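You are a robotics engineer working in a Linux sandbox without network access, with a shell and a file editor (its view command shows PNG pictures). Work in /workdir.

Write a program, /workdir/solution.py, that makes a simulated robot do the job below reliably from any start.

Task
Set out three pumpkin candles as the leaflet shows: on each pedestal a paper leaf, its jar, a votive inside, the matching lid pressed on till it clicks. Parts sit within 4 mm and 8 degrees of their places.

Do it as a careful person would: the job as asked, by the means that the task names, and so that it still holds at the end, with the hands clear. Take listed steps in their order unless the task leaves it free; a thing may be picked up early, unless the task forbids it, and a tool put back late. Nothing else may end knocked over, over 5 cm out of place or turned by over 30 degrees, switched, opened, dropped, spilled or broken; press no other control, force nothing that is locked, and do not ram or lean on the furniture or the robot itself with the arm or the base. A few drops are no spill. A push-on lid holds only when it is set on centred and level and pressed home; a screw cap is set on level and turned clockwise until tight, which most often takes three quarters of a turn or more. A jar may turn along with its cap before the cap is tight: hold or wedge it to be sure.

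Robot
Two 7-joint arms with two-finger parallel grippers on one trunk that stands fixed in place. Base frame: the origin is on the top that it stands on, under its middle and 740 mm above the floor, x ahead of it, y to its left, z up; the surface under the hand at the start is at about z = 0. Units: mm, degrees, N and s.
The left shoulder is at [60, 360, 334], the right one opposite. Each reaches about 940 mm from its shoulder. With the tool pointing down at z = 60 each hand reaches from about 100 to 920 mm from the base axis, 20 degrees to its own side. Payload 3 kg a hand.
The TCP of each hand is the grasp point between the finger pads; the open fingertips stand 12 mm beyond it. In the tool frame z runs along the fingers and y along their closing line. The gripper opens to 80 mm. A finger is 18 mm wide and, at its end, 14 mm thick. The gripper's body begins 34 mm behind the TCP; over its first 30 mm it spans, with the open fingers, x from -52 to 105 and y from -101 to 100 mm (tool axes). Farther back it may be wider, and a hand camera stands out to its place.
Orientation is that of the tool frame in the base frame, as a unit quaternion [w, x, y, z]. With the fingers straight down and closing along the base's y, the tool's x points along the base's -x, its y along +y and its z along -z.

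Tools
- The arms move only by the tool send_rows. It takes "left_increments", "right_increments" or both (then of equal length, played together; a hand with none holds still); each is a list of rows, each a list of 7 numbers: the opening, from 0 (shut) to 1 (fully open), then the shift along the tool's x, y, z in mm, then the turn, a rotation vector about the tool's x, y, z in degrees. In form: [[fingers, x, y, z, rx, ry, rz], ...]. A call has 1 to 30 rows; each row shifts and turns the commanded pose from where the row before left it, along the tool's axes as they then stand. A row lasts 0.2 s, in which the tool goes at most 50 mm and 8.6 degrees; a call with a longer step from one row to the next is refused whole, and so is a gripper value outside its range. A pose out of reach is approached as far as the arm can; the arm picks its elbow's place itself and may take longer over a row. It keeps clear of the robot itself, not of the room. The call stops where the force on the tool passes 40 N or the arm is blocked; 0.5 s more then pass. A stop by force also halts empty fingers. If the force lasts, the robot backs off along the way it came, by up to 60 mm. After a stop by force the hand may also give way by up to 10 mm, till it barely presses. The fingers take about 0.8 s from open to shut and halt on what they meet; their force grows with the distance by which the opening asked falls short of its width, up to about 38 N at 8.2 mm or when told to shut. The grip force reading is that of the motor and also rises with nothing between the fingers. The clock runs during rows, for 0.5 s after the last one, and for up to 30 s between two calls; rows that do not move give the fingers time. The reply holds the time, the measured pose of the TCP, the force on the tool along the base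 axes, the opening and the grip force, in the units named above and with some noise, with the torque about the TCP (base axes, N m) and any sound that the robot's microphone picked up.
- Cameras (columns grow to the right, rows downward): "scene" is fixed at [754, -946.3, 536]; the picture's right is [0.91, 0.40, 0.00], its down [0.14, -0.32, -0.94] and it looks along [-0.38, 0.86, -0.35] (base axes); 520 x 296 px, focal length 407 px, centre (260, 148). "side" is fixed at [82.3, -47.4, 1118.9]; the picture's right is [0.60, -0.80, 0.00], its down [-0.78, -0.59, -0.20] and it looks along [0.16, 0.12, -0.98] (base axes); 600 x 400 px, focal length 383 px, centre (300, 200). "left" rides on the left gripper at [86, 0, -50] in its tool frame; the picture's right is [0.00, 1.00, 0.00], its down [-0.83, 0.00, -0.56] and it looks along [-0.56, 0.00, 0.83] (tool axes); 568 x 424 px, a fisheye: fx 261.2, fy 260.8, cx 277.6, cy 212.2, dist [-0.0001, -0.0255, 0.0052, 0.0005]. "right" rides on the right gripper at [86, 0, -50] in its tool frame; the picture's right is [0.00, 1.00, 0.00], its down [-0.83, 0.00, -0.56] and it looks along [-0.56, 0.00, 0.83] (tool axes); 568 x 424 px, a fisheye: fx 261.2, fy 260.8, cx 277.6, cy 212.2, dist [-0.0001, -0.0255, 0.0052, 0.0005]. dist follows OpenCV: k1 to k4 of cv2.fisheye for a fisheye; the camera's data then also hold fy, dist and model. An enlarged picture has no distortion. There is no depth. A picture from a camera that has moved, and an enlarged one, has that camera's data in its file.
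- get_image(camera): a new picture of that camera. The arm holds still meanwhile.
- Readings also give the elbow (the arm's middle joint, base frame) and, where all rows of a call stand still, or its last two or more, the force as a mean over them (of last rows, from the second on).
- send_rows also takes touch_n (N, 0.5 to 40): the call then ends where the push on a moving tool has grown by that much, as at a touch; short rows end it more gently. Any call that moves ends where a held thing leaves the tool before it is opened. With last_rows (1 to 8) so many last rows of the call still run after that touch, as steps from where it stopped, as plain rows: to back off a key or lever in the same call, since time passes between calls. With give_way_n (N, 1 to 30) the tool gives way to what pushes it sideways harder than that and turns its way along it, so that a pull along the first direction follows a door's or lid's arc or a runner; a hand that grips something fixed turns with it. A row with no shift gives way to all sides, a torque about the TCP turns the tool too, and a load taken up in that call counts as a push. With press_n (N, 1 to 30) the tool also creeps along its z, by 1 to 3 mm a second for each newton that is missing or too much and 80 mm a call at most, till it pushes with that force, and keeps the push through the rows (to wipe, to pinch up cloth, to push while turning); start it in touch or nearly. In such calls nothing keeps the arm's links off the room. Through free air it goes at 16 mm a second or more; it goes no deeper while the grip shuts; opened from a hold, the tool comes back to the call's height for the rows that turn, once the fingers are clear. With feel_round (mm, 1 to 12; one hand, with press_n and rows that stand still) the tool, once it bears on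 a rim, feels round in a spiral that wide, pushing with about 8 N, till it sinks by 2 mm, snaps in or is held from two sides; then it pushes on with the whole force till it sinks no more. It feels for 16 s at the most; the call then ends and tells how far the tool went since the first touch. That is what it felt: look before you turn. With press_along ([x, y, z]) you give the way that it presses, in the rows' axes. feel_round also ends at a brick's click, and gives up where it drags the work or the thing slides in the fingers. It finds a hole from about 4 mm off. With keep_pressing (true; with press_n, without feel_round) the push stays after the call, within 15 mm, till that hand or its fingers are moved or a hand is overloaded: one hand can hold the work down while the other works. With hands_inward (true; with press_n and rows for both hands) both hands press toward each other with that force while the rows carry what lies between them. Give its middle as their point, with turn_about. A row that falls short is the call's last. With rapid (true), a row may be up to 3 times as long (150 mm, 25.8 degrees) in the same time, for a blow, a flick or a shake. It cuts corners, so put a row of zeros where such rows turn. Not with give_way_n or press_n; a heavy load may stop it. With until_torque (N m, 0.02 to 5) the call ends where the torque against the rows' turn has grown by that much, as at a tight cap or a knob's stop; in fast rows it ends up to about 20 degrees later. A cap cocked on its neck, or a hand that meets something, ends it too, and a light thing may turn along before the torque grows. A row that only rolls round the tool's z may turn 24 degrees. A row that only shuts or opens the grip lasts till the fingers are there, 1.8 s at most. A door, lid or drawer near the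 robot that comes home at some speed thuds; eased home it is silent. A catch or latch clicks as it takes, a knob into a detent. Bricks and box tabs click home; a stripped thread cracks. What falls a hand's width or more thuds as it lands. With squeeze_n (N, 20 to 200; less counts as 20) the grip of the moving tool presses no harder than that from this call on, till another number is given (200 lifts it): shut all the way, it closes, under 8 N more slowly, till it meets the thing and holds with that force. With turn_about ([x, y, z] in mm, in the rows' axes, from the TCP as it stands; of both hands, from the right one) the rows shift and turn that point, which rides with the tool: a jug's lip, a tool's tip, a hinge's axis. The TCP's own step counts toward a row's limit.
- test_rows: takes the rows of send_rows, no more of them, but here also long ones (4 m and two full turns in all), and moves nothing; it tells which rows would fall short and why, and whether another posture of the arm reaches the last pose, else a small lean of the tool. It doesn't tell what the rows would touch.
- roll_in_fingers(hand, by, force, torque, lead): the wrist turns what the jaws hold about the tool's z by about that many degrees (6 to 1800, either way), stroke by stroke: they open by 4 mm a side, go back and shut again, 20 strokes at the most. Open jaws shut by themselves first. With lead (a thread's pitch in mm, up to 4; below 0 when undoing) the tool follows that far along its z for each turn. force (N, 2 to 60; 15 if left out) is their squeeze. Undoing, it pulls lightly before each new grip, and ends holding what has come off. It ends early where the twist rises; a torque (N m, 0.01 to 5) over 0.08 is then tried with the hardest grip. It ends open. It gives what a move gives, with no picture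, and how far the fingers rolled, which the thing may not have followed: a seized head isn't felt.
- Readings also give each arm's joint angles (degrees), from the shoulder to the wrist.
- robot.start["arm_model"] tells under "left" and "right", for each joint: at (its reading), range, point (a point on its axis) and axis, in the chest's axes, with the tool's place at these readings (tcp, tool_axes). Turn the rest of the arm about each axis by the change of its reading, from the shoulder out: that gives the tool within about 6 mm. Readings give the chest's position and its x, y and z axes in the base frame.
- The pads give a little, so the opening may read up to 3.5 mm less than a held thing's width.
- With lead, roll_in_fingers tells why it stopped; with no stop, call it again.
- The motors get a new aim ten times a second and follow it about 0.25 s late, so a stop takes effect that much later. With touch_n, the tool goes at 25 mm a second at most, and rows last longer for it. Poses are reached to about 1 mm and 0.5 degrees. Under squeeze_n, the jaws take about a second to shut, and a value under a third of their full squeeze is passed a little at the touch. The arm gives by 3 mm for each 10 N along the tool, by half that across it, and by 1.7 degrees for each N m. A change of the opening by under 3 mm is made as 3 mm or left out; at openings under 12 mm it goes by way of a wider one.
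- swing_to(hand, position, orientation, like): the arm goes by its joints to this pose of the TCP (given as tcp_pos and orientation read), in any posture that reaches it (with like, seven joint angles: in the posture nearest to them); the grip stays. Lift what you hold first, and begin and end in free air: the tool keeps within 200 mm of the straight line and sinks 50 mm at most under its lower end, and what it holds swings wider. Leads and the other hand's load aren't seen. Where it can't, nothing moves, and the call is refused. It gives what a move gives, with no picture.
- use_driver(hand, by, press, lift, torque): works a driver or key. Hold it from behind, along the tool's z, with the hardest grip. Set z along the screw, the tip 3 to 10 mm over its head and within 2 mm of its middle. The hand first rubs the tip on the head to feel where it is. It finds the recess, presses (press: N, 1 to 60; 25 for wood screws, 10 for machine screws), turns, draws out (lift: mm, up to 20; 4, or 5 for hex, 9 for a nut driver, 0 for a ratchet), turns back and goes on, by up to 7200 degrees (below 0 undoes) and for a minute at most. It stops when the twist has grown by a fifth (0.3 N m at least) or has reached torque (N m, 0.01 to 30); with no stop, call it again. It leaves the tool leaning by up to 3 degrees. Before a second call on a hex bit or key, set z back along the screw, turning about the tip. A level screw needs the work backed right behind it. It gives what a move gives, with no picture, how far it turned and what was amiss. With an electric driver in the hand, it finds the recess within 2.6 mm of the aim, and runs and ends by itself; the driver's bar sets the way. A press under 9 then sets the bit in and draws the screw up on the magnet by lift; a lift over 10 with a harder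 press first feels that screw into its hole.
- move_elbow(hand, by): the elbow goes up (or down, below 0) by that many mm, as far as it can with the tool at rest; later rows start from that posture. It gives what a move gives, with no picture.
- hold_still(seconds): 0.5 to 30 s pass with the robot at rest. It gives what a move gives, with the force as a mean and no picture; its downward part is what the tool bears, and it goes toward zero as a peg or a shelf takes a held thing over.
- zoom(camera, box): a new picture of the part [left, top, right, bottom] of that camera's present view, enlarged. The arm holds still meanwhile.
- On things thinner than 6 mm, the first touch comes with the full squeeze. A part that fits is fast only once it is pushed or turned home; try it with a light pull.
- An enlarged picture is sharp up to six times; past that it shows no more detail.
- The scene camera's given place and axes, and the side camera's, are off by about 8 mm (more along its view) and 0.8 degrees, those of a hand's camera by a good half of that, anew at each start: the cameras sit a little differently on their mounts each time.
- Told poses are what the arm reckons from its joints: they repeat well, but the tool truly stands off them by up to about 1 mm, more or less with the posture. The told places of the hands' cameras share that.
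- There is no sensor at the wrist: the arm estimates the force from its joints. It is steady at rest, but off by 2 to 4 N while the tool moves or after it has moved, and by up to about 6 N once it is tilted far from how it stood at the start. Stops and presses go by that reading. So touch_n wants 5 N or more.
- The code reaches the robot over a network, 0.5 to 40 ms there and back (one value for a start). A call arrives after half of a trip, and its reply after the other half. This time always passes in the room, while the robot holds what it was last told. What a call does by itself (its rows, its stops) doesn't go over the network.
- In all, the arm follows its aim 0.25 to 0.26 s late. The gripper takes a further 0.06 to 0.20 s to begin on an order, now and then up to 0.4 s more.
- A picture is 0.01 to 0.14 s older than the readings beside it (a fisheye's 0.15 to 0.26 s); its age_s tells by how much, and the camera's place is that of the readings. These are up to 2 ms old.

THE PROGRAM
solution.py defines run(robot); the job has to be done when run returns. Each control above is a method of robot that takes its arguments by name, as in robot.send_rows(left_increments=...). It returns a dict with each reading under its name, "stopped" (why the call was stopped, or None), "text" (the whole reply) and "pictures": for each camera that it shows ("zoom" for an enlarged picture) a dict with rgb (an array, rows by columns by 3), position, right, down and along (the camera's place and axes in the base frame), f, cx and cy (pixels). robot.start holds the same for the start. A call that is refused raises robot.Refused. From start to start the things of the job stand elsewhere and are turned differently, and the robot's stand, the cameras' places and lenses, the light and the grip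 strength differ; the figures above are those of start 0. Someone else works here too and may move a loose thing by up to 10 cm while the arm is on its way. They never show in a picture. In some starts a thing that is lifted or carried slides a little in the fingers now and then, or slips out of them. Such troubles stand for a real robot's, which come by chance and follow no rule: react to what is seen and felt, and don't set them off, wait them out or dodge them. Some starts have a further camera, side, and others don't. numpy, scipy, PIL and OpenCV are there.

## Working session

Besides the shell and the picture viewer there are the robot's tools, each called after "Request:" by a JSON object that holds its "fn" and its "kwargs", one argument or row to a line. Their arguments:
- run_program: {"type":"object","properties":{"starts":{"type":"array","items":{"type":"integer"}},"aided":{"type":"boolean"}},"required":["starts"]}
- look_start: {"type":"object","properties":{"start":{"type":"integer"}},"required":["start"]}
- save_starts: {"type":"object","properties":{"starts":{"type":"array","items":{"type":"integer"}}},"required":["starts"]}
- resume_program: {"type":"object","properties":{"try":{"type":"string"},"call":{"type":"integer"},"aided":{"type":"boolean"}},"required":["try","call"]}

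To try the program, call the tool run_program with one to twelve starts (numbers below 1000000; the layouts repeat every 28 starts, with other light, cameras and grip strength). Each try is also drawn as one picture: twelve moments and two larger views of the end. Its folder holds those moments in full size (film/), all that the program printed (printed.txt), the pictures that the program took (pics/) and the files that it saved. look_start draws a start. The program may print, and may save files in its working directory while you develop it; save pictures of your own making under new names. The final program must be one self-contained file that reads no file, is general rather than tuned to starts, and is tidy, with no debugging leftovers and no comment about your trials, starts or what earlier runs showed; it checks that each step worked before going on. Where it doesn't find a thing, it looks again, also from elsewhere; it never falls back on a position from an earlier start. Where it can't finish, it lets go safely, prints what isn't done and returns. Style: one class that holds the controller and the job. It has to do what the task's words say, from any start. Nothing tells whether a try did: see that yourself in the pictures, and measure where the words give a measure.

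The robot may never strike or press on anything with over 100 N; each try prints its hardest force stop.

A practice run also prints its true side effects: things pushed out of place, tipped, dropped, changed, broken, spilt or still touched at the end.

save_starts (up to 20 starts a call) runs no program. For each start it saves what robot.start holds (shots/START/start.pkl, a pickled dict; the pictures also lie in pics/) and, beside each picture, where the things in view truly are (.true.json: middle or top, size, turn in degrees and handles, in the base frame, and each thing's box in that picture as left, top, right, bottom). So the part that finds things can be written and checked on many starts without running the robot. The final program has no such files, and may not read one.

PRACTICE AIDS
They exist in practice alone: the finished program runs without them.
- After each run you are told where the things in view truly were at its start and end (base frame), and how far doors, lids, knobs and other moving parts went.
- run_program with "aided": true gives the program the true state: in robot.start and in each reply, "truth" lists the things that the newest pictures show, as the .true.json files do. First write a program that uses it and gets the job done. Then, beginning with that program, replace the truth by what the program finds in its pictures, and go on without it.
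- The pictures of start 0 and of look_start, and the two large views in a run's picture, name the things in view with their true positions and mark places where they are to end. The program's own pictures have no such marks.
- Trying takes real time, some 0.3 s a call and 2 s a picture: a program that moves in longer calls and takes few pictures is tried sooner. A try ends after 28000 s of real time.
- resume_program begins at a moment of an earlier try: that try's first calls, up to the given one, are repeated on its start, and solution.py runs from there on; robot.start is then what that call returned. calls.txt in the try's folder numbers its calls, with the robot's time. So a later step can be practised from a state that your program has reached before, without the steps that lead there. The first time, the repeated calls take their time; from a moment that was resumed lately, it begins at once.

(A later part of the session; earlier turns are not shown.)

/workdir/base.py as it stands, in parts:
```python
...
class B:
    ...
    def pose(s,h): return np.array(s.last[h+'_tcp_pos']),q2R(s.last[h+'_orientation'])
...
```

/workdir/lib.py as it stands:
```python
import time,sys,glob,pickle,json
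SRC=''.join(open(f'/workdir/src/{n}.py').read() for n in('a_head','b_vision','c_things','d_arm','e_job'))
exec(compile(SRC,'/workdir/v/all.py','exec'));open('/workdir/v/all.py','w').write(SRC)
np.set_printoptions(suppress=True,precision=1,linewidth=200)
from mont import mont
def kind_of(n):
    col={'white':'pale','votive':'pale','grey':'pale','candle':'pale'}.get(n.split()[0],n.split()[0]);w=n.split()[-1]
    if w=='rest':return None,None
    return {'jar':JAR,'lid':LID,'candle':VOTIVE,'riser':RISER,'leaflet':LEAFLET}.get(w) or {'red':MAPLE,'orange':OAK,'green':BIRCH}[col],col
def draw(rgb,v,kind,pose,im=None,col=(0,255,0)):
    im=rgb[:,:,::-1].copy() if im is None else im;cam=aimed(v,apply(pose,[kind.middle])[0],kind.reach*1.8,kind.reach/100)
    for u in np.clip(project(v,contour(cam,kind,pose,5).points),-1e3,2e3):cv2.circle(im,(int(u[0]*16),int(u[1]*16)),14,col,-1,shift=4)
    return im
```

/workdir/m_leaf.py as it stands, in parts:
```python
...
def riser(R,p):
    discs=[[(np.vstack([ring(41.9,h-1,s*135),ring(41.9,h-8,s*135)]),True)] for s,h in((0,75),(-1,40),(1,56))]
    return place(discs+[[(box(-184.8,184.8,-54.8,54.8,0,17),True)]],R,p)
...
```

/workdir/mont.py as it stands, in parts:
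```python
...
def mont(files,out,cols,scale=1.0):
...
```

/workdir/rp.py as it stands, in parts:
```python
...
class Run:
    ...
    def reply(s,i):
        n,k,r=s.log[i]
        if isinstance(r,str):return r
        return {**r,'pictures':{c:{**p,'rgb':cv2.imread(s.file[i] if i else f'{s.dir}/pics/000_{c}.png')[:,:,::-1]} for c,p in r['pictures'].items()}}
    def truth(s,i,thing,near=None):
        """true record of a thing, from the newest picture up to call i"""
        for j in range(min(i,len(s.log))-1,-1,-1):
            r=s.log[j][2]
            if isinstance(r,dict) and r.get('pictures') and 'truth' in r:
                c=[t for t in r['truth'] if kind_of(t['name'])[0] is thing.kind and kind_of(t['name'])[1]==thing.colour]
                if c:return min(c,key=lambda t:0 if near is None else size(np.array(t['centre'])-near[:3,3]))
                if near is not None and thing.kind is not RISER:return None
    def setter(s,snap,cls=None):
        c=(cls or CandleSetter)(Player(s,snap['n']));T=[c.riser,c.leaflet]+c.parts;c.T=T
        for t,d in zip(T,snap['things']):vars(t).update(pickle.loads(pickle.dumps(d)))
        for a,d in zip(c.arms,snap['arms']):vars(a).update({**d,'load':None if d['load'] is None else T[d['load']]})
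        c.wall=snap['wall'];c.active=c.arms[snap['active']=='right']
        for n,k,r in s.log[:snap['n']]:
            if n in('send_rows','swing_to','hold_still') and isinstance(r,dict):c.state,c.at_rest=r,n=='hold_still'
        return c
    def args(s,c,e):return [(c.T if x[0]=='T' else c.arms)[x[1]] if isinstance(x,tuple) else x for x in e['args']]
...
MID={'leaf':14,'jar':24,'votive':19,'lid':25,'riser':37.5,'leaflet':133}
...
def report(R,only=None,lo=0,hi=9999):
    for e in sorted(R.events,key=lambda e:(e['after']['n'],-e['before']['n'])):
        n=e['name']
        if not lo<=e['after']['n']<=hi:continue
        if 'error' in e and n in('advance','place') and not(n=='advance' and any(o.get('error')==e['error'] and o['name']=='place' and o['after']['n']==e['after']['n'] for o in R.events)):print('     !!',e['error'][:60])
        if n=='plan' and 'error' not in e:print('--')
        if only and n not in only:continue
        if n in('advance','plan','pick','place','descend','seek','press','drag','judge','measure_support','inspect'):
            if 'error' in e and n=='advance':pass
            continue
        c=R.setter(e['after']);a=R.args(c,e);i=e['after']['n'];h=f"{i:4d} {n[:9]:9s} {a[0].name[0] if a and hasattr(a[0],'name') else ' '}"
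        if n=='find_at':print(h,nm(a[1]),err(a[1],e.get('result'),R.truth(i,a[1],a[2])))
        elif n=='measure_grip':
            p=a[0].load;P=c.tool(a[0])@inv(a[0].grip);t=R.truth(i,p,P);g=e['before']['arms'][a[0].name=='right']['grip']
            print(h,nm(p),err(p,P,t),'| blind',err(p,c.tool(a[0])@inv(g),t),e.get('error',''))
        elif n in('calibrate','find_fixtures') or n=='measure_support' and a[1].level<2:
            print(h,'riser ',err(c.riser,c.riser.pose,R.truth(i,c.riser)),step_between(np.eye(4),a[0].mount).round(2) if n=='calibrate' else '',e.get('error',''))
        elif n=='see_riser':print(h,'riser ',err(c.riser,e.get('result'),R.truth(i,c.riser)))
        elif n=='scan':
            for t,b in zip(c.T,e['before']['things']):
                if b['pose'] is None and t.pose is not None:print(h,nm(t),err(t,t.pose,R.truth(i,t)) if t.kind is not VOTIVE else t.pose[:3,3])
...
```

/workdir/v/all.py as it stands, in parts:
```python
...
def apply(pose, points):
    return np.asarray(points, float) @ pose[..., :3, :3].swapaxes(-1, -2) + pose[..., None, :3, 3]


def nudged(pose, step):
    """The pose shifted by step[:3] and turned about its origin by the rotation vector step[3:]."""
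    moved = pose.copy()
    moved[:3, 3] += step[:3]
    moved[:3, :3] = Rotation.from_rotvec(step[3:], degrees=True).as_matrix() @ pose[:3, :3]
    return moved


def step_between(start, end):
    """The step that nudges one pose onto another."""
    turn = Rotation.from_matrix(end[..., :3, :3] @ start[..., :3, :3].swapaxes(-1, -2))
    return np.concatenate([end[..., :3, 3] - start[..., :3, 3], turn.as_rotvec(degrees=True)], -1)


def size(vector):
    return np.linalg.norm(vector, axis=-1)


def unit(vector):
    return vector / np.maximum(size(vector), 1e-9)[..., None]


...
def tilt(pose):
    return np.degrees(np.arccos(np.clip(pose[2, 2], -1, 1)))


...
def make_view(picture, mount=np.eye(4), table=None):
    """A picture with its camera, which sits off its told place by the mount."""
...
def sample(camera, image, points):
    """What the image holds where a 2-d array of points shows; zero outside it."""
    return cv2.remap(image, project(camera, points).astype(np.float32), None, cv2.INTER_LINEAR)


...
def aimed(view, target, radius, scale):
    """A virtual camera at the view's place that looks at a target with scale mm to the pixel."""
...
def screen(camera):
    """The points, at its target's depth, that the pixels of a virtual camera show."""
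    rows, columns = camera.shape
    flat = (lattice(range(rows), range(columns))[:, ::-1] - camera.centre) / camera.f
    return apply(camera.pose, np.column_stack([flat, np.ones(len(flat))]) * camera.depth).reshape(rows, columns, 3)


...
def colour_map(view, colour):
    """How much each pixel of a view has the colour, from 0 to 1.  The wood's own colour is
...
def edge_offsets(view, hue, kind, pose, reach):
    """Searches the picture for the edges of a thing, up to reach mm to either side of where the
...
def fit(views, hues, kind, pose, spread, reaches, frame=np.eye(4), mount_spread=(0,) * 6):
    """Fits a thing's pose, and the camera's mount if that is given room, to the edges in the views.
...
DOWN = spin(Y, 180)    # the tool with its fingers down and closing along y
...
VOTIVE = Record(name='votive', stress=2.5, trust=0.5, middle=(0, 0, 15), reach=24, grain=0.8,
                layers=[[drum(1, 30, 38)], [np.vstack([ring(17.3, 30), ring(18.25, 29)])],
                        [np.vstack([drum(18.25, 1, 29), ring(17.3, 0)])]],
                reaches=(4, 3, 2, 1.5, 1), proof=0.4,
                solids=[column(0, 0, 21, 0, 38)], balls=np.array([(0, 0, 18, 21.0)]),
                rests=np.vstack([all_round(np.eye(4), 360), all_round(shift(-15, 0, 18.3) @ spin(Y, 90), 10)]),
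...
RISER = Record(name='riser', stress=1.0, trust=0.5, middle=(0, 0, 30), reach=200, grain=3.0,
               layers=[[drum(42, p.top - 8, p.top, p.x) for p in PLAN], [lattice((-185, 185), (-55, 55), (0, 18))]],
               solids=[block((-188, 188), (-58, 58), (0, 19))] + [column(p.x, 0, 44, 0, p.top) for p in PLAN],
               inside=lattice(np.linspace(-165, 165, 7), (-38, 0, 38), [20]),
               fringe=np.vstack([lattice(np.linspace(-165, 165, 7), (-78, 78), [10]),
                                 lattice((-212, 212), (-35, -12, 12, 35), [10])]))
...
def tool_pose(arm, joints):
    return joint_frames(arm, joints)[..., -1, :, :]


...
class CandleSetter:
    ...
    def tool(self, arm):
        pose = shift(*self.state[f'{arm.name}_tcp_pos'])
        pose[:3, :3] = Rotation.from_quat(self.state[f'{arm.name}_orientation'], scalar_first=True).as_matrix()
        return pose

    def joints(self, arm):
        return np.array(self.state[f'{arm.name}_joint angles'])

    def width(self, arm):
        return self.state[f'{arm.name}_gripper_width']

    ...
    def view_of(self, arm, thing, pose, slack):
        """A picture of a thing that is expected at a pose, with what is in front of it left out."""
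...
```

```bash
cd /workdir && cat > t_bias.py <<'E'
from rp import *
import collections
for d in sorted(glob.glob(f'runs/{sys.argv[1]}*')):
    R=Run(d);by=collections.defaultdict(list);M={}
    for e in R.events:
        if e['name']!='find_at' or e.get('result') is None:continue
        c=R.setter(e['after']);arm,p,pose=R.args(c,e)[:3];t=R.truth(e['after']['n'],p,e['result'])
        if t is None or p.kind.name=='leaf' or tilt(e['result'])>10:continue
        T=c.tool(arm);dist=size((T@arm.eye)[:3,3]-e['result'][:3,3])
        if dist>215:continue
        dd=apply(e['result'],[(0,0,MID[p.kind.name])])[0]-t['centre']
        y=unit(T[:3,1]*[1,1,0]);x=np.cross(y,[0,0,-1])
        by[arm.name[0],p.kind.name].append((dd@x,dd@y));M[arm.name[0]]=step_between(np.eye(4),arm.mount)
    for a in 'lr':
        if a in M:print(d[-3:],a,M[a],' '.join(f"{k[1]}{len(v)} {np.median(v,0)}±{np.std(v,0).max():.1f}" for k,v in sorted(by.items()) if k[0]==a))
E
python t_bias.py 014; python - <<'E'
from rp import *
ims=[]
for name,ns in(('014_start106',(324,506)),('014_start103',(543,714)),('014_start99',(493,)),('014_start108',(380,))):
  R=Run(name)
  for n in ns:
    e=[e for e in R.events if e['name']=='measure_grip' and e['after']['n']<n][-1]
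    c=R.setter(e['before']);arm=R.args(c,e)[0];p=arm.load;P0=c.tool(arm)@inv(arm.grip)
    v=c.view_of(arm,p,P0,8);rgb=c.robot.last['rgb'];P1=c.tool(arm)@inv(e['after']['arms'][arm.name=='right']['grip'])
    ims.append(draw(None,v,p.kind,P1,draw(rgb,v,p.kind,P0),(0,0,255)))
mont(ims,'v/a.png',3,1)
E
```

```text
103 l [ 4.  -0.4 -0.3  0.  -0.3 -0. ] jar1 [ 1.  -0.5]±0.0 lid3 [ 1.8 -0.8]±0.6 votive2 [ 1.7 -0.5]±0.1
103 r [-3.9  0.5 -4.1 -0.1 -0.7 -0.2] jar7 [1.2 0.8]±0.8 lid1 [ 0.1 -0.7]±0.0 votive2 [ 0.7 -0.1]±0.2
106 l [  3.   -2.5 -10.3   0.1  -0.    0.3] votive1 [ 0.9 -0.5]±0.0
106 r [ 2.7  2.1  7.4 -0.1  0.6 -0.3] jar11 [1.1 0.6]±0.6 lid4 [0.7 1. ]±1.0 votive2 [1.2 0.8]±0.3
108 l [ 0.8 -0.9 -5.6 -0.2  0.1  0.1] jar2 [-0.3 -0.5]±0.1 votive1 [-0.9  0.1]±0.0
108 r [ 3.8 -3.2  1.  -0.1  0.2 -0.1] jar3 [1.5 0.5]±0.4 lid16 [ 2.3 -0.3]±0.8 votive2 [0.2 0.1]±1.2
t85 l [ 1.3 -0.6 -1.3 -0.2 -0.2 -0.2] jar1 [-0.2  0.2]±0.0 lid1 [-0.  1.]±0.0 votive1 [-0.4  0.2]±0.0
t85 r [-1.1 -0.5 -8.7  0.1 -0.3 -0.3] jar2 [0.8 1.5]±0.7 lid2 [1.4 0.6]±0.4 votive2 [0.5 0.9]±0.2
t88 l [ 1.3  1.6  1.7 -0.2  0.5 -0.1] lid1 [ 1.4 -0. ]±0.0 votive2 [-0.3 -0.4]±0.2
t88 r [  3.8   1.6 -15.2   0.    0.3  -0.1] jar2 [ 0.2 -0.5]±0.8 lid1 [ 1.2 -1. ]±0.0
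t89 l [-1.2 -4.8 -7.2  0.6  0.1  0.2] jar1 [1.6 0.4]±0.0 lid2 [2.2 0.5]±0.2 votive3 [0.6 0. ]±0.2
t89 r [ 2.2 -0.3  3.3 -0.1  0.1 -0.2] jar4 [0.4 1. ]±0.8 lid2 [2.  0.5]±0.7
t93 l [ 2.1 -0.3 -4.5 -0.1  0.6  0.1] jar1 [-0.4 -0.7]±0.0 lid1 [1.4 0.7]±0.0 votive1 [ 0.7 -0.1]±0.0
t93 r [ -0.6  -0.2 -12.   -0.3   0.1   0.1] jar2 [0.1 0.3]±0.8 lid2 [1.5 0.4]±0.7 votive2 [-0.5  0.9]±0.6
t99 l [-2.  -2.3  2.7  0.1  0.4  0.2] jar2 [-1.1 -0.2]±0.5
t99 r [ 1.1 -1.  -3.   0.2 -0.1 -0.1] jar5 [ 1.5 -1.6]±1.0 lid3 [ 0.5 -1.1]±1.1 votive3 [-0.2  0.2]±1.0
```

View /workdir/v/a.png

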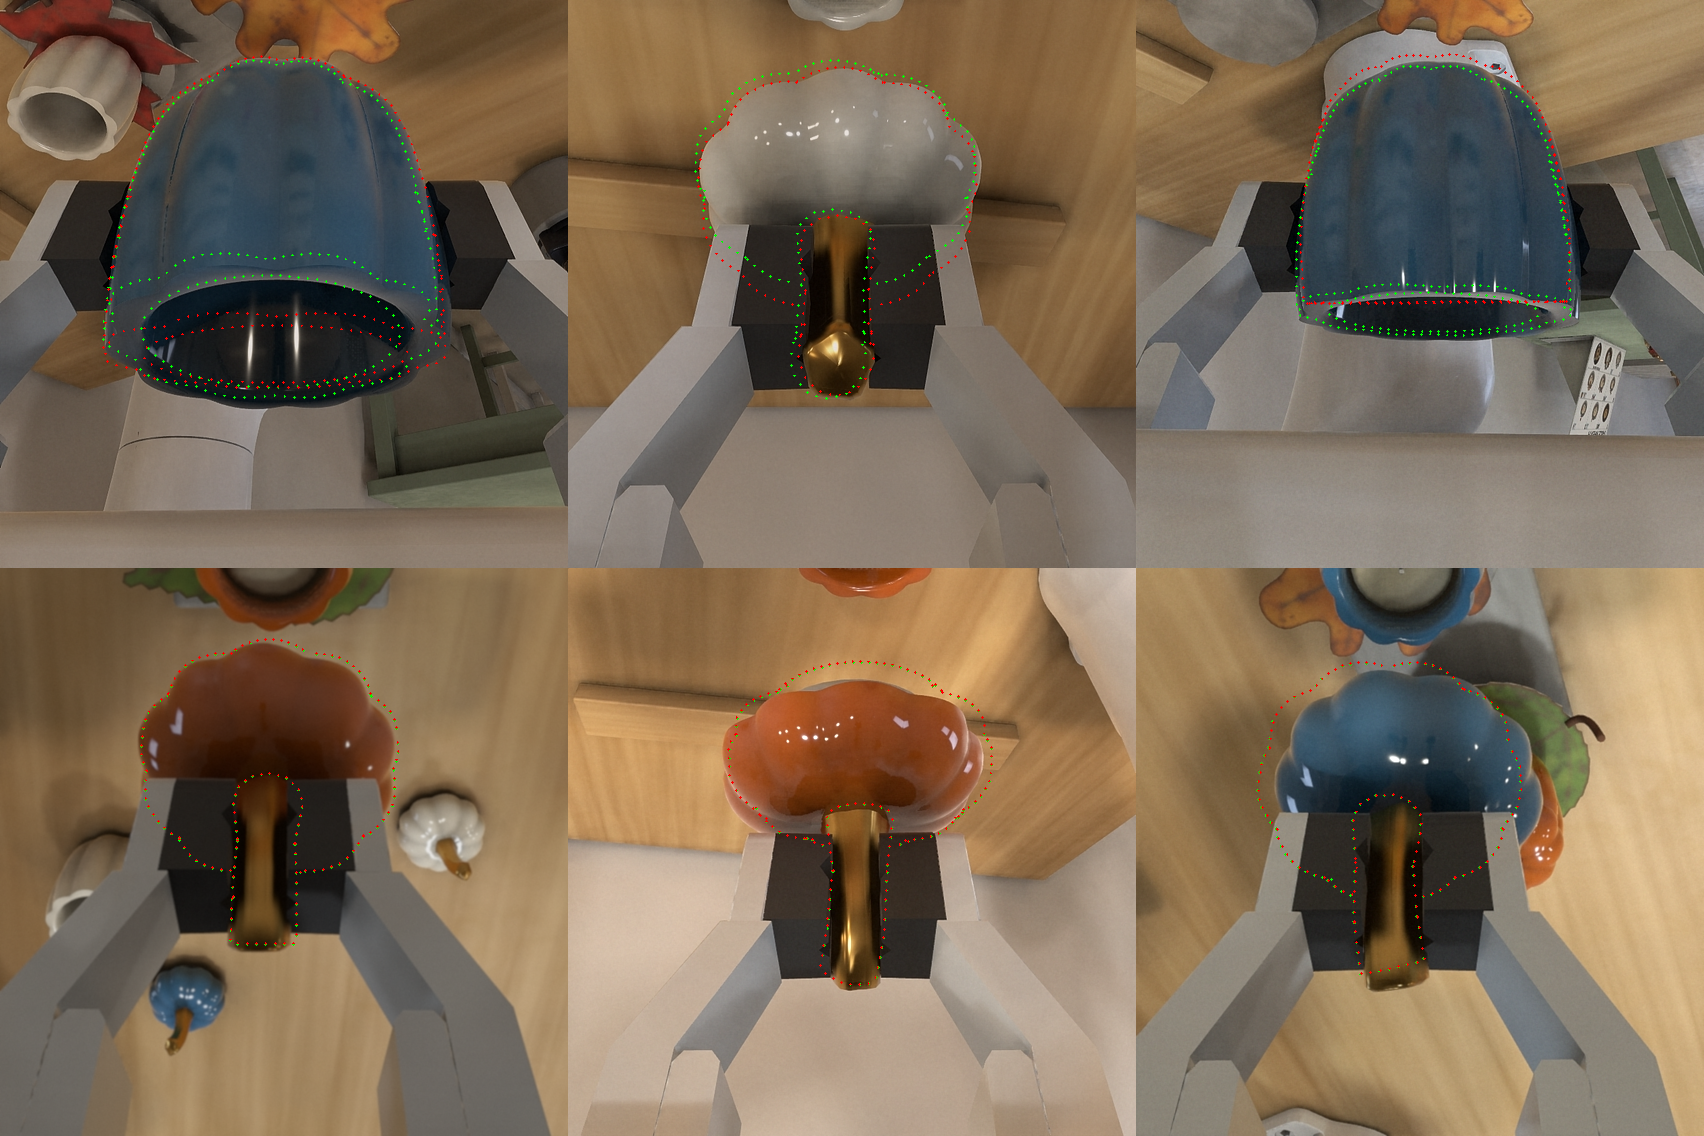

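```bash
cd /workdir && python - <<'E'
from rp import *
R=Run('014_start106');ims=[]
for e in R.events:
    if e['name']!='find_at':continue
    c=R.setter(e['before']);arm,p,pose=R.args(c,e)[:3]
    if p.kind is VOTIVE and len(ims)<1 and pose[2,3]<10 and arm.name=='right':
        i=[i for i in R.file if i>=e['before']['n']][0];print(i,c.width(arm));ims.append(R.file[i])
i=[i for i in R.file if R.log[i][0]=='get_image'][3];im=cv2.imread(R.file[i]);print(R.log[i][1])
a=cv2.resize(im[260:400,130:430],None,fx=4,fy=4,interpolation=cv2.INTER_CUBIC)
e=[e for e in R.events if e['name']=='measure_grip' and R.setter(e['before']).arms[e['args'][0][1]].load.kind is VOTIVE][0]
i=[i for i in R.file if i>=e['before']['n']][0];b=cv2.imread(R.file[i]);b=cv2.resize(b,None,fx=1200/568,fy=1200/568,interpolation=cv2.INTER_CUBIC)[300:1000]
g=lambda x:(255*(x/255.)**0.6).astype(np.uint8)
cv2.imwrite('v/a.png',g(np.vstack([a,b[:,:1200]])))
E
```

```text
409 63.0
{'camera': 'right'}
```

View /workdir/v/a.png

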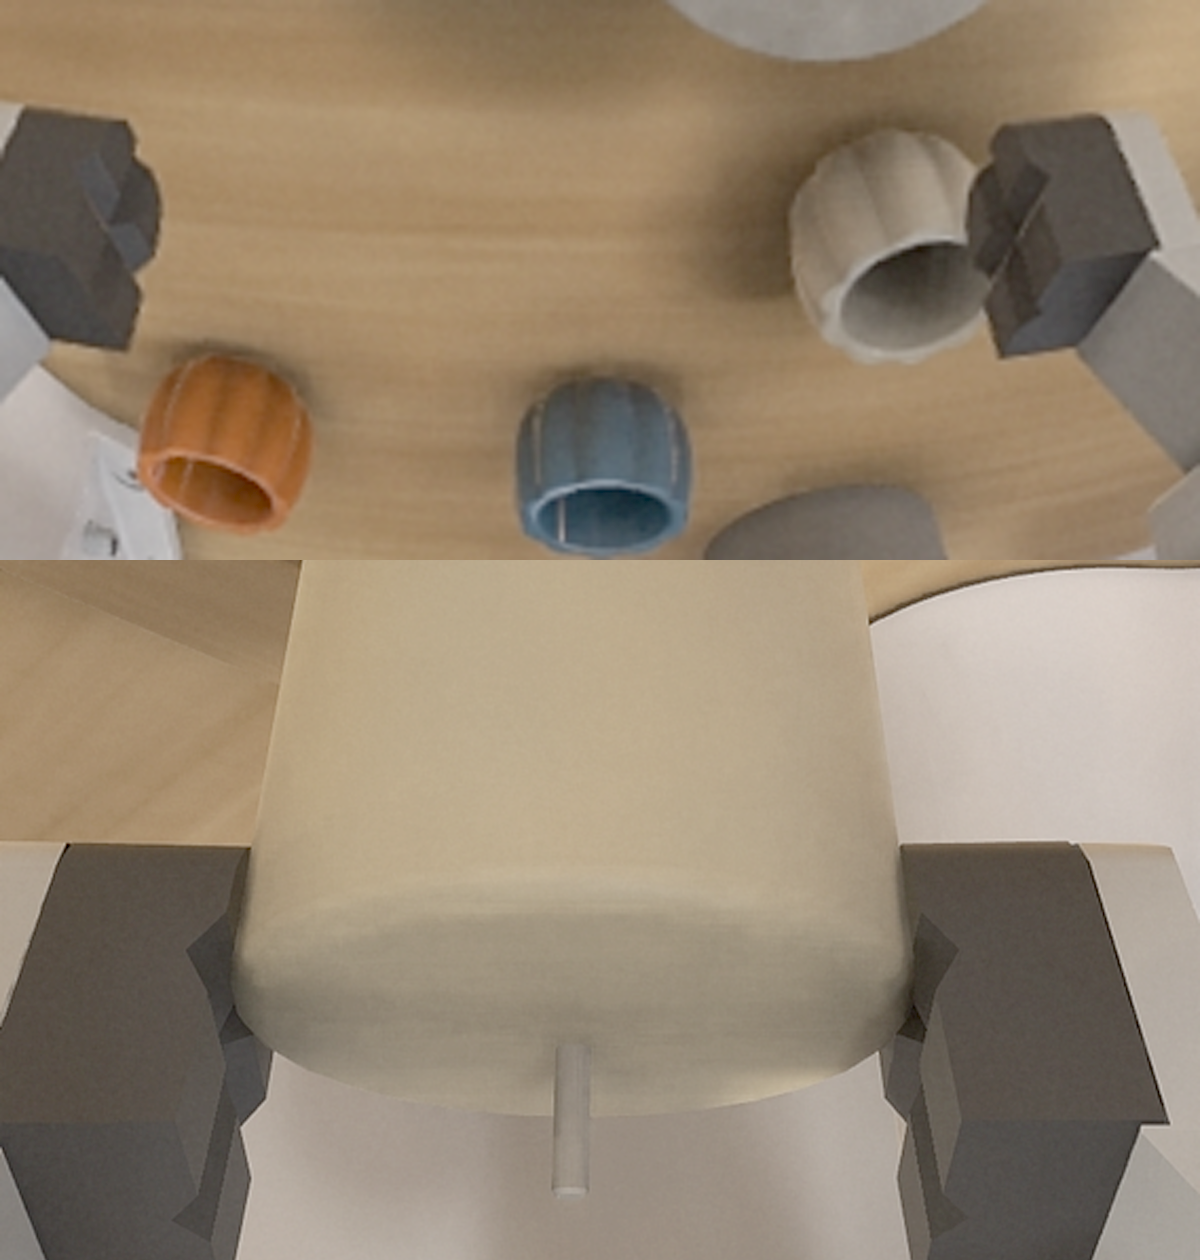

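```bash
cd /workdir && cat > m_pad.py <<'E'
from rp import *
from scipy.optimize import least_squares
def padkind(g,w):
    xf,xb,zt,ztop,t0,t1=g
    p=np.array([(x,w/2+y,z) for x in(xf,xb) for y,z in((0,zt),(t0,zt),(0,ztop),(t1,ztop))])
    return Record(layers=[[p,p*[1,-1,1]]],stress=1.,trust=0.,middle=(0,0,0),reach=w/2+14)
D=[]
for d in sorted(glob.glob('runs/01[34]_*')):
    R=Run(d);last=[e for e in R.events if e['name']=='calibrate'][-1];c=R.setter(last['after'])
    for arm in c.arms:
        V=[]
        for i in sorted(R.file):
            n,k,r=R.log[i]
            if k['camera']!=arm.name or n!='get_image':continue
            st=[x[2] for x in R.log[:i] if x[0]=='hold_still'][-1];c.state=st
            if c.width(arm)<20 or len(V)>=3 or any(abs(c.width(arm)-v[2])<5 for v in V[1:]):continue
            V.append((make_view(R.reply(i)['pictures'][arm.name],arm.mount),c.tool(arm),c.width(arm)))
        D.append(Record(name=d[-3:]+arm.name[0],m0=arm.mount,m=arm.mount,V=V))
g=np.array([9,-9,12,-12,9,10.5])
for it,reach in enumerate((3,2,1.5,1,1)):
    for d in D:
        d.obs=[]
        for v,T,w in d.V:
            v.pose=v.told@d.m;e=edge_offsets(v,0*v.open,padkind(g,w),T,reach)
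            P=apply(inv(T),e.points);N=e.normals@T[:3,:3];ok=e.sure>.5
            d.obs.append((P[ok],N[ok],e.offsets[ok],w,inv(T)@v.pose))
    # linear model: offset = n . (dP(g) - camera motion)
    rows=[];rhs=[];K=len(D)
    for j,d in enumerate(D):
        for P,N,o,w,E in d.obs:
            a=(P[:,0]-g[1])/(g[0]-g[1]);b=(P[:,2]-g[3])/(g[2]-g[3]);s=np.sign(P[:,1]);t=(np.abs(P[:,1])-w/2)/(b*g[4]+(1-b)*g[5])
            J=np.zeros((len(P),6+6*K));J[:,0]=N[:,0]*a;J[:,1]=N[:,0]*(1-a);J[:,2]=N[:,2]*b;J[:,3]=N[:,2]*(1-b);J[:,4]=N[:,1]*s*t*b;J[:,5]=N[:,1]*s*t*(1-b)
            J[:,6+6*j:9+6*j]=-N@E[:3,:3];J[:,9+6*j:12+6*j]=-np.radians(np.cross(P-E[:3,3],N))@E[:3,:3]
            use=t>0.12;rows.append(J[use]);rhs.append(o[use])
    A=np.vstack(rows);y=np.concatenate(rhs);x=np.zeros(A.shape[1])
    pri=np.concatenate([[.3,.3,.3,5,5,5]]+[[1.2,1.2,1.5,.15,.15,.15]]*K);cur=np.concatenate([g-[9,-9,12,-12,9,10.5]]+[step_between(np.eye(4),inv(d.m0)@d.m) for d in D])
    for _ in range(4):
        W=1/(1+((y-A@x)/(.3*reach))**2)**2/.3**2*.1
        x=np.linalg.solve(A.T*W@A+np.diag(pri**-2),A.T@(W*y)-cur/pri**2)
    g=g+x[:6]
    for j,d in enumerate(D):d.m=d.m@nudged(np.eye(4),x[6+6*j:12+6*j])
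    print(g.round(2),'mad',np.median(np.abs(y-A@x)).round(2))
S=[]
for d in D:
    E=inv(d.V[0][1])@d.V[0][0].told;S.append(step_between(np.eye(4),E@d.m@inv(d.m0)@inv(E)));print(d.name,S[-1][:3],end=' ')
print('\nmean',np.mean(S,0).round(2),'sd',np.std(S,0).round(2));print('mean mount',np.mean([step_between(np.eye(4),d.m) for d in D],0).round(2),np.std([step_between(np.eye(4),d.m) for d in D],0).round(2))
ims=[]
for d in D[:4]:
    v,T,w=d.V[-1];v.pose=v.told@d.m;rgb=np.exp(np.dstack([v.pixels[...,2]]*3))-8;cam=aimed(v,T[:3,3],62,.13);im=sample(v,np.clip(rgb*1.5,0,255).astype(np.uint8),screen(cam))
    ims.append(draw(im,cam,padkind(g,w),T)[300:660])
mont(ims,'v/a.png',2,1)
E
python m_pad.py
```

```text
[  9.   -9.   11.  -10.9   9.2  10.1] mad 0.56
[  8.8  -9.   10.8 -10.5   9.5  10.1] mad 0.31
[  8.6  -9.   10.9 -10.5   9.7  10.1] mad 0.27
[  8.5  -9.   11.  -10.5   9.8  10.1] mad 0.21
[  8.4  -9.   11.  -10.5   9.9  10.1] mad 0.21
t60l [-0.3 -0.1  1.6] t60r [ 0.7 -1.1  1.1] t66l [ 0.6  1.4 -0.2] t66r [ 0.6 -0.1  1.3] t75l [-0.4 -1.4  0. ] t75r [-0.6  0.   1.4] t79l [0.6 0.3 0.6] t79r [ 0.3 -0.2  1.1] 103l [-0.9  0.9  0.3] 103r [0.8 1.  0.9] 106l [0.1 0.3 1. ] 106r [ 0.5 -0.5  0.9] 108l [1.2 0.6 1.5] 108r [ 0.2 -0.6  0.2] t85l [ 0.8 -0.3  1.2] t85r [ 0.3 -1.1 -0.2] t88l [-0.   0.4  1.4] t88r [-1.1 -0.4  1.3] t89l [-0.8 -0.2  1.6] t89r [-0.3 -0.8  0.8] t93l [ 1.2 -0.8  1.4] t93r [1.  0.4 1.2] t99l [ 2.1 -0.  -0.9] t99r [ 0.2 -1.1  0.8] 
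mean [ 0.3 -0.1  0.8  0.   0.   0. ] sd [0.7 0.7 0.6 0.  0.  0. ]
mean mount [ 0.7 -1.2 -2.2 -0.   0.1 -0. ] [2.6 1.8 5.8 0.2 0.3 0.2]
```

View /workdir/v/a.png

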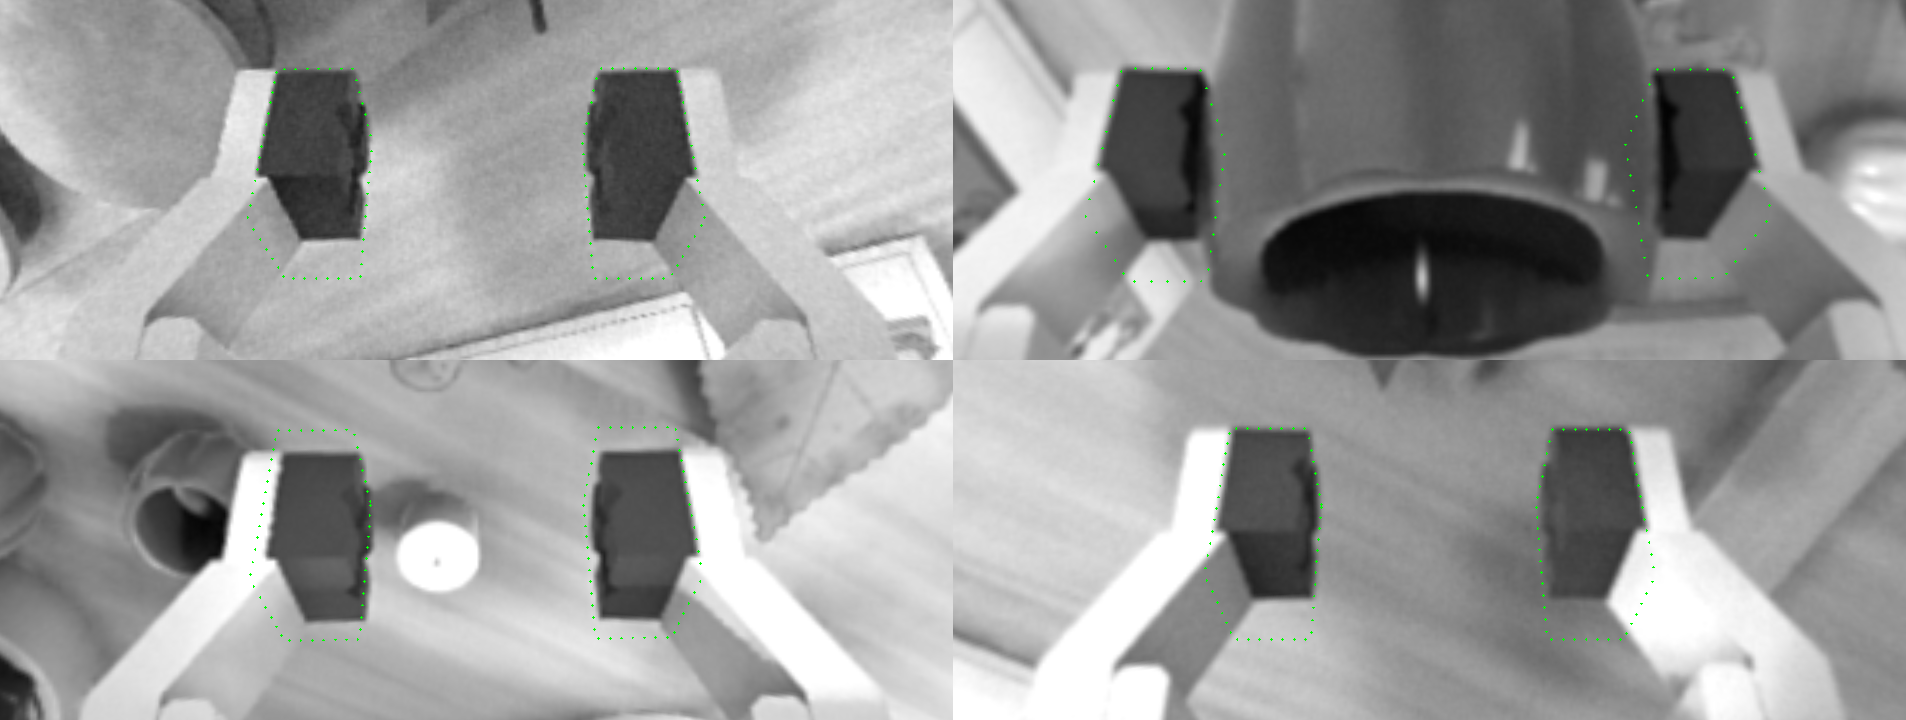

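```bash
cd /workdir && sed -i 's/9,-9,12,-12,9,10.5/9,-9,12,-6,9.5,9.5/g; s/enumerate((3,2,1.5,1,1))/enumerate((4,3,3,2,1.5,1,1))/; s/\[.3,.3,.3,5,5,5\]/[.2,.2,2,5,5,5]/' m_pad.py && python m_pad.py
```

```text
[ 9.5 -9.2  8.5 -5.7  9.2  8.9] mad 0.26
[ 9.5 -9.2  8.5 -5.7  9.2  8.9] mad 0.23
[ 9.5 -9.2  8.5 -5.7  9.3  8.9] mad 0.23
[ 9.4 -9.2  8.7 -5.6  9.4  9. ] mad 0.22
[ 9.3 -9.2  8.8 -5.6  9.4  9.1] mad 0.21
[ 9.2 -9.1  9.  -5.5  9.6  9.2] mad 0.2
[ 9.2 -9.1  9.1 -5.5  9.5  9.2] mad 0.2
t60l [-0.9 -0.1  1.1] t60r [ 0.3 -1.   0. ] t66l [1.  0.7 0.3] t66r [ 0.7 -0.  -0.1] t75l [-1.2 -1.1 -0.8] t75r [-0.7 -0.2  0.1] t79l [ 0.6 -0.1 -0.6] t79r [-0.8 -0.3  0.6] 103l [-1.2  0.8 -0.9] 103r [-0.1  0.9  0.3] 106l [-0.5  0.2  0.1] 106r [-1.2 -1.8  1. ] 108l [0.8 0.6 0.4] 108r [-0.2 -0.4 -0.7] t85l [ 0.2 -0.3  0.3] t85r [ 0.  -1.1 -1.4] t88l [-0.7  0.4  0.8] t88r [-0.6 -0.3 -0.3] t89l [-0.3  0.1 -0.1] t89r [-0.7 -0.7  0.4] t93l [ 1.  -0.8  0.2] t93r [ 1.2 -0.1  0. ] t99l [1.9 0.1 0.9] t99r [-0.3 -1.   0. ] 
mean [-0.1 -0.2  0.1  0.   0.   0. ] sd [0.8 0.7 0.6 0.  0.  0. ]
mean mount [ 0.7 -0.5 -2.7 -0.   0.1 -0. ] [2.5 1.9 6.3 0.2 0.3 0.2]
```

View /workdir/v/a.png

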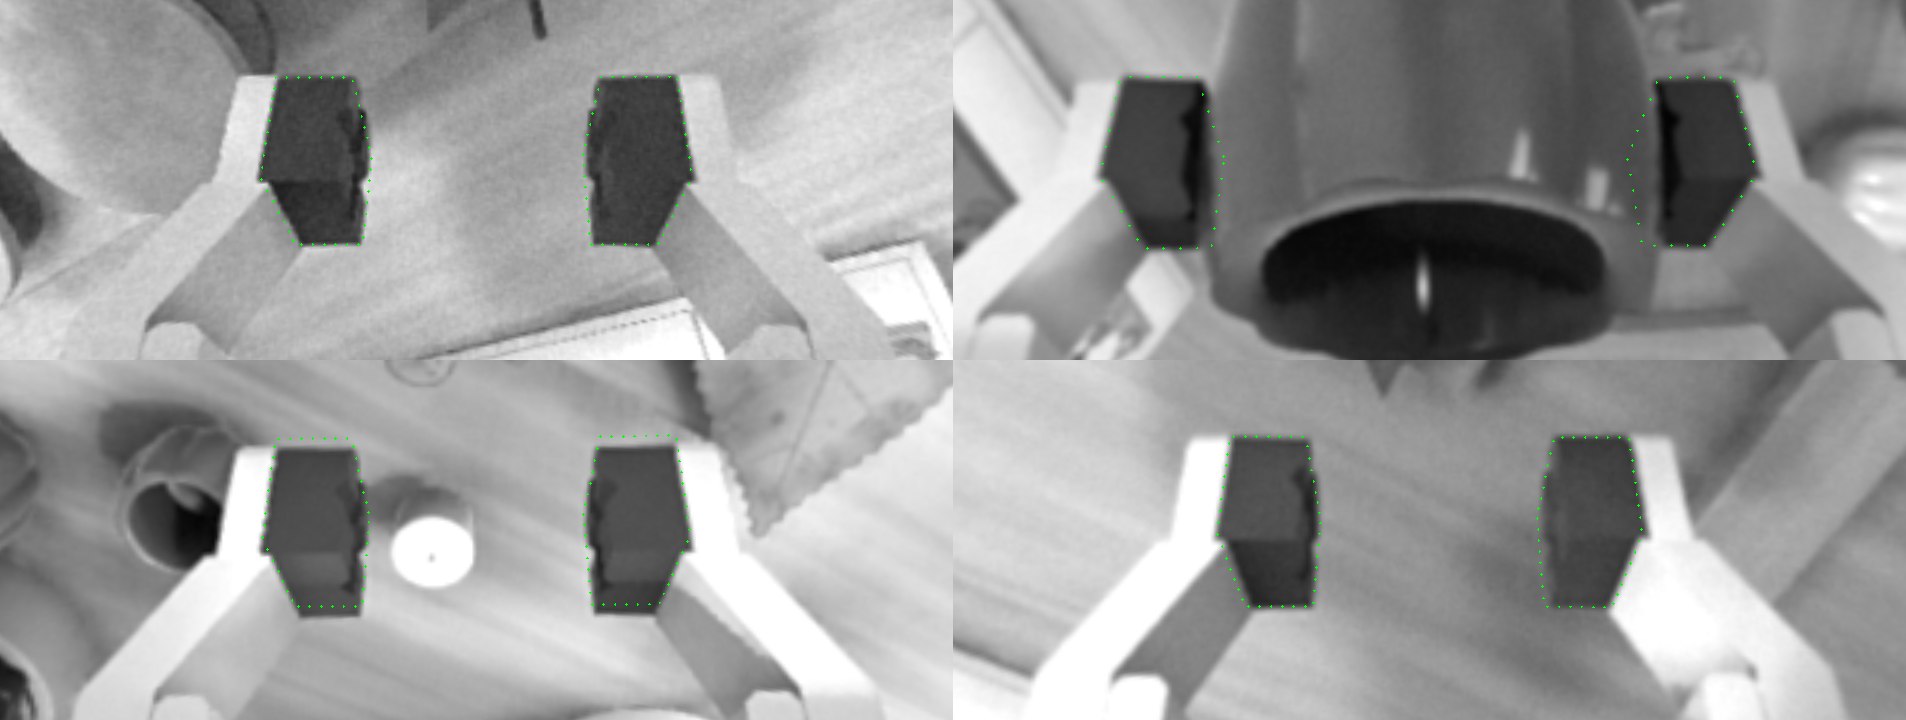

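```bash
cd /workdir && cat > m_pad2.py <<'E'
from rp import *
def padkind(g,w):
    xf,xb,zt,ztop,t0,t1=g
    p=np.array([(x,w/2+y,z) for x in(xf,xb) for y,z in((0,zt),(t0,zt),(0,ztop),(t1,ztop))])
    return Record(layers=[[p,p*[1,-1,1]]],stress=1.,trust=0.,middle=(0,0,0),reach=w/2+14)
g=[9.2,-9.1,9.1,-5.5,9.5,9.2]
R=Run(sys.argv[1]);last=[e for e in R.events if e['name']=='calibrate'][-1];c=R.setter(last['after'])
for arm in c.arms:
  for i in sorted(R.file):
    n,k,r=R.log[i]
    if k['camera']!=arm.name or n!='get_image' or i>len(R.log)-4:continue
    c.state=[x[2] for x in R.log[:i] if x[0]=='hold_still'][-1];T=c.tool(arm);v=make_view(R.reply(i)['pictures'][arm.name],arm.mount)
    f=fit([v],[0*v.open],padkind(g,c.width(arm)),T,(3,3,3,.01,.01,.01),(4,3,2,1.5,1),T@arm.eye)
    print(i,arm.name[0],c.width(arm),(step_between(T,f.pose)[:3]@(T@arm.eye)[:3,:3]).round(2).tolist(),round(f.quality,2),'eye',step_between(arm.eye,inv(T)@v.told)[:3],'tilt',round(tilt(T@DOWN)))
E
python m_pad2.py 013_start66
```

```text
6 l 80.0 [-1.12, 0.14, -0.45] 0.76 eye [0.  0.1 0.3] tilt 24
38 l 80.0 [-1.7, 1.01, -0.57] 0.71 eye [-0.6 -0.5 -0.2] tilt 15
41 l 80.0 [0.11, 1.65, -0.39] 0.75 eye [-1.3  0.9 -0.4] tilt 15
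44 l 80.0 [-0.73, 1.53, -0.34] 0.75 eye [-1.1  0.2 -0. ] tilt 5
48 l 80.0 [-1.29, 0.36, -0.23] 0.73 eye [-0.3  0.   0.3] tilt 24
146 l 3.4 [-0.71, 1.83, -0.38] 0.79 eye [-1.4  0.3 -0.4] tilt 45
156 l 31.3 [-0.74, 2.16, -0.13] 0.79 eye [-1.5  0.5 -0.7] tilt 27
173 l 58.2 [0.31, 1.06, 0.09] 0.66 eye [-0.8  1.5  0.1] tilt 24
183 l 80.0 [-0.37, 1.84, -0.4] 0.76 eye [-1.4  0.5 -0.6] tilt 27
197 l 58.6 [-0.67, 1.81, 0.28] 0.64 eye [-1.3  0.4 -0. ] tilt 0
207 l 80.0 [-0.46, 1.98, -0.43] 0.75 eye [-1.4  0.5 -0.6] tilt 27
225 l 58.4 [-0.66, 1.24, 0.13] 0.72 eye [-1.   0.4  0.3] tilt 24
236 l 80.0 [0.58, 1.08, -0.17] 0.73 eye [-1.   1.4 -0. ] tilt 27
250 l 58.2 [-1.28, 1.54, -0.03] 0.72 eye [-1.2 -0.3 -0.1] tilt 0
260 l 80.0 [-0.33, 1.86, -0.27] 0.71 eye [-1.7  0.7 -0.4] tilt 27
10 r 80.0 [-0.5, 0.6, 0.12] 0.72 eye [-0.4 -0.2 -0. ] tilt 24
13 r 80.0 [0.44, -0.3, -0.07] 0.7 eye [0.4 0.6 0.3] tilt 30
16 r 80.0 [2.09, 0.59, 0.17] 0.72 eye [-0.3  2.1  0.1] tilt 5
19 r 80.0 [0.2, 1.32, 0.32] 0.72 eye [-1.1  0.5 -0.3] tilt 30
23 r 80.0 [-0.57, 0.54, 0.05] 0.72 eye [-0.3 -0.1 -0. ] tilt 24
64 r 3.4 [-0.06, 1.32, 1.21] 0.78 eye [-0.4  0.1 -0.1] tilt 0
65 r 3.4 [-0.06, 1.3, 1.19] 0.79 eye [-0.4  0.1 -0.1] tilt 0
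75 r 31.4 [0.25, 0.36, 0.08] 0.74 eye [-0.1  0.4 -0.2] tilt 27
90 r 3.6 [0.16, 0.44, 0.92] 0.8 eye [0.2 0.1 0.2] tilt 0
91 r 3.6 [0.14, 0.44, 0.94] 0.79 eye [0.2 0.1 0.2] tilt 0
101 r 31.6 [0.09, 0.25, 0.06] 0.74 eye [ 0.2  0.4 -0.1] tilt 27
```

```bash
cd /workdir && cat > m_eye.py <<'E'
from rp import *
for name in sys.argv[1:]:
  R=Run(name);last=[e for e in R.events if e['name']=='calibrate'][-1];c0=R.setter(last['after'])
  for a in(0,1):
    V=[];T=[];F=[]
    for e in R.events:
        if e['name']=='see_riser' and e['args'][0][1]==a:
            c=R.setter(e['before']);arm=c.arms[a];V.append(c.view_of(arm,c.riser,c.riser.pose,100));T.append(c.tool(arm));F.append(tool_pose(arm,c.joints(arm)))
    e=[e for e in R.events if e['name']=='calibrate' and e['args'][0][1]==a][0]
    c=R.setter(e['before']);arm=c.arms[a];arm.mount=c0.arms[a].mount;arm.table=c0.arms[a].table;c.riser.pose=c0.riser.pose
    for i in [i for i in R.file if e['before']['n']<=i<e['after']['n']]:
        c.robot.n=i;c.state=[x[2] for x in R.log[:i] if x[0]=='hold_still'][-1];c.at_rest=True
        V.append(c.view_of(arm,c.riser,c.riser.pose,100));T.append(c.tool(arm));F.append(tool_pose(arm,c.joints(arm)))
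    if len(V)<7:continue
    H=[colour_map(v,'pale') for v in V];told=[v.told for v in V];out=[]
    eye=np.mean([inv(t)@x for t,x in zip(T,told)],0);eye[:3,:3]=Rotation.from_matrix(eye[:3,:3]).as_matrix()
    D=np.array([step_between(t@eye,x) for t,x in zip(T,told)])
    for mode in(0,.5,1,-1):
        for v,x,d in zip(V,told,D):v.told=nudged(x,-mode*d);v.pose=v.told@arm.mount
        f=fit(V,H,RISER,c.riser.pose,(10,10,.3,0,0,3),(4,3,2,2,1.5),mount_spread=(4,4,5,.5,.5,.5));S=[]
        for v,h in zip(V,H):
            v.pose=v.told@f.mount;S.append(step_between(f.pose,fit([v],[h],RISER,f.pose,(4,4,0,0,0,1.5),(4,3,2,1.5)).pose))
        out.append(f"{mode}: q{f.quality:.2f} sd {np.std(S,0)[[0,1,5]].round(2).tolist()}")
    print(name[-3:],arm.name[0],len(V),'D',D.std(0).round(2).tolist(),'\n    ',' | '.join(out))
E
python m_eye.py 013_start66 014_start106 014_start103 014_start99
```

```text
t66 l 13 D [0.3, 0.4, 0.24, 0.06, 0.06, 0.05] 
     0: q0.76 sd [0.31, 0.44, 0.11] | 0.5: q0.75 sd [0.38, 0.37, 0.1] | 1: q0.74 sd [0.46, 0.36, 0.1] | -1: q0.74 sd [0.28, 0.62, 0.13]
t66 r 7 D [0.23, 0.4, 0.17, 0.05, 0.04, 0.05] 
     0: q0.73 sd [0.19, 0.21, 0.06] | 0.5: q0.73 sd [0.14, 0.29, 0.06] | 1: q0.73 sd [0.12, 0.31, 0.08] | -1: q0.71 sd [0.29, 0.17, 0.09]
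106 l 8 D [0.17, 0.28, 0.25, 0.03, 0.05, 0.06] 
     0: q0.73 sd [0.25, 0.31, 0.06] | 0.5: q0.74 sd [0.27, 0.29, 0.08] | 1: q0.73 sd [0.28, 0.32, 0.09] | -1: q0.72 sd [0.27, 0.47, 0.06]
106 r 27 D [0.35, 0.24, 0.19, 0.05, 0.06, 0.04] 
     0: q0.81 sd [0.33, 0.52, 0.08] | 0.5: q0.82 sd [0.31, 0.52, 0.08] | 1: q0.81 sd [0.33, 0.54, 0.09] | -1: q0.78 sd [0.48, 0.56, 0.09]
103 l 15 D [0.24, 0.37, 0.16, 0.05, 0.04, 0.04] 
     0: q0.78 sd [0.14, 0.3, 0.03] | 0.5: q0.78 sd [0.14, 0.32, 0.04] | 1: q0.77 sd [0.19, 0.38, 0.06] | -1: q0.77 sd [0.24, 0.75, 0.04]
103 r 13 D [0.22, 0.29, 0.17, 0.05, 0.05, 0.04] 
     0: q0.76 sd [0.37, 0.26, 0.06] | 0.5: q0.75 sd [0.38, 0.29, 0.06] | 1: q0.74 sd [0.42, 0.36, 0.06] | -1: q0.76 sd [0.35, 0.38, 0.08]
t99 l 15 D [0.4, 0.36, 0.17, 0.05, 0.04, 0.05] 
     0: q0.74 sd [0.42, 0.46, 0.12] | 0.5: q0.74 sd [0.44, 0.45, 0.13] | 1: q0.72 sd [0.46, 0.48, 0.13] | -1: q0.70 sd [0.44, 0.51, 0.13]
t99 r 13 D [0.38, 0.42, 0.17, 0.06, 0.05, 0.05] 
     0: q0.81 sd [0.29, 0.43, 0.07] | 0.5: q0.81 sd [0.33, 0.43, 0.1] | 1: q0.81 sd [0.27, 0.31, 0.07] | -1: q0.77 sd [0.37, 0.67, 0.1]
```

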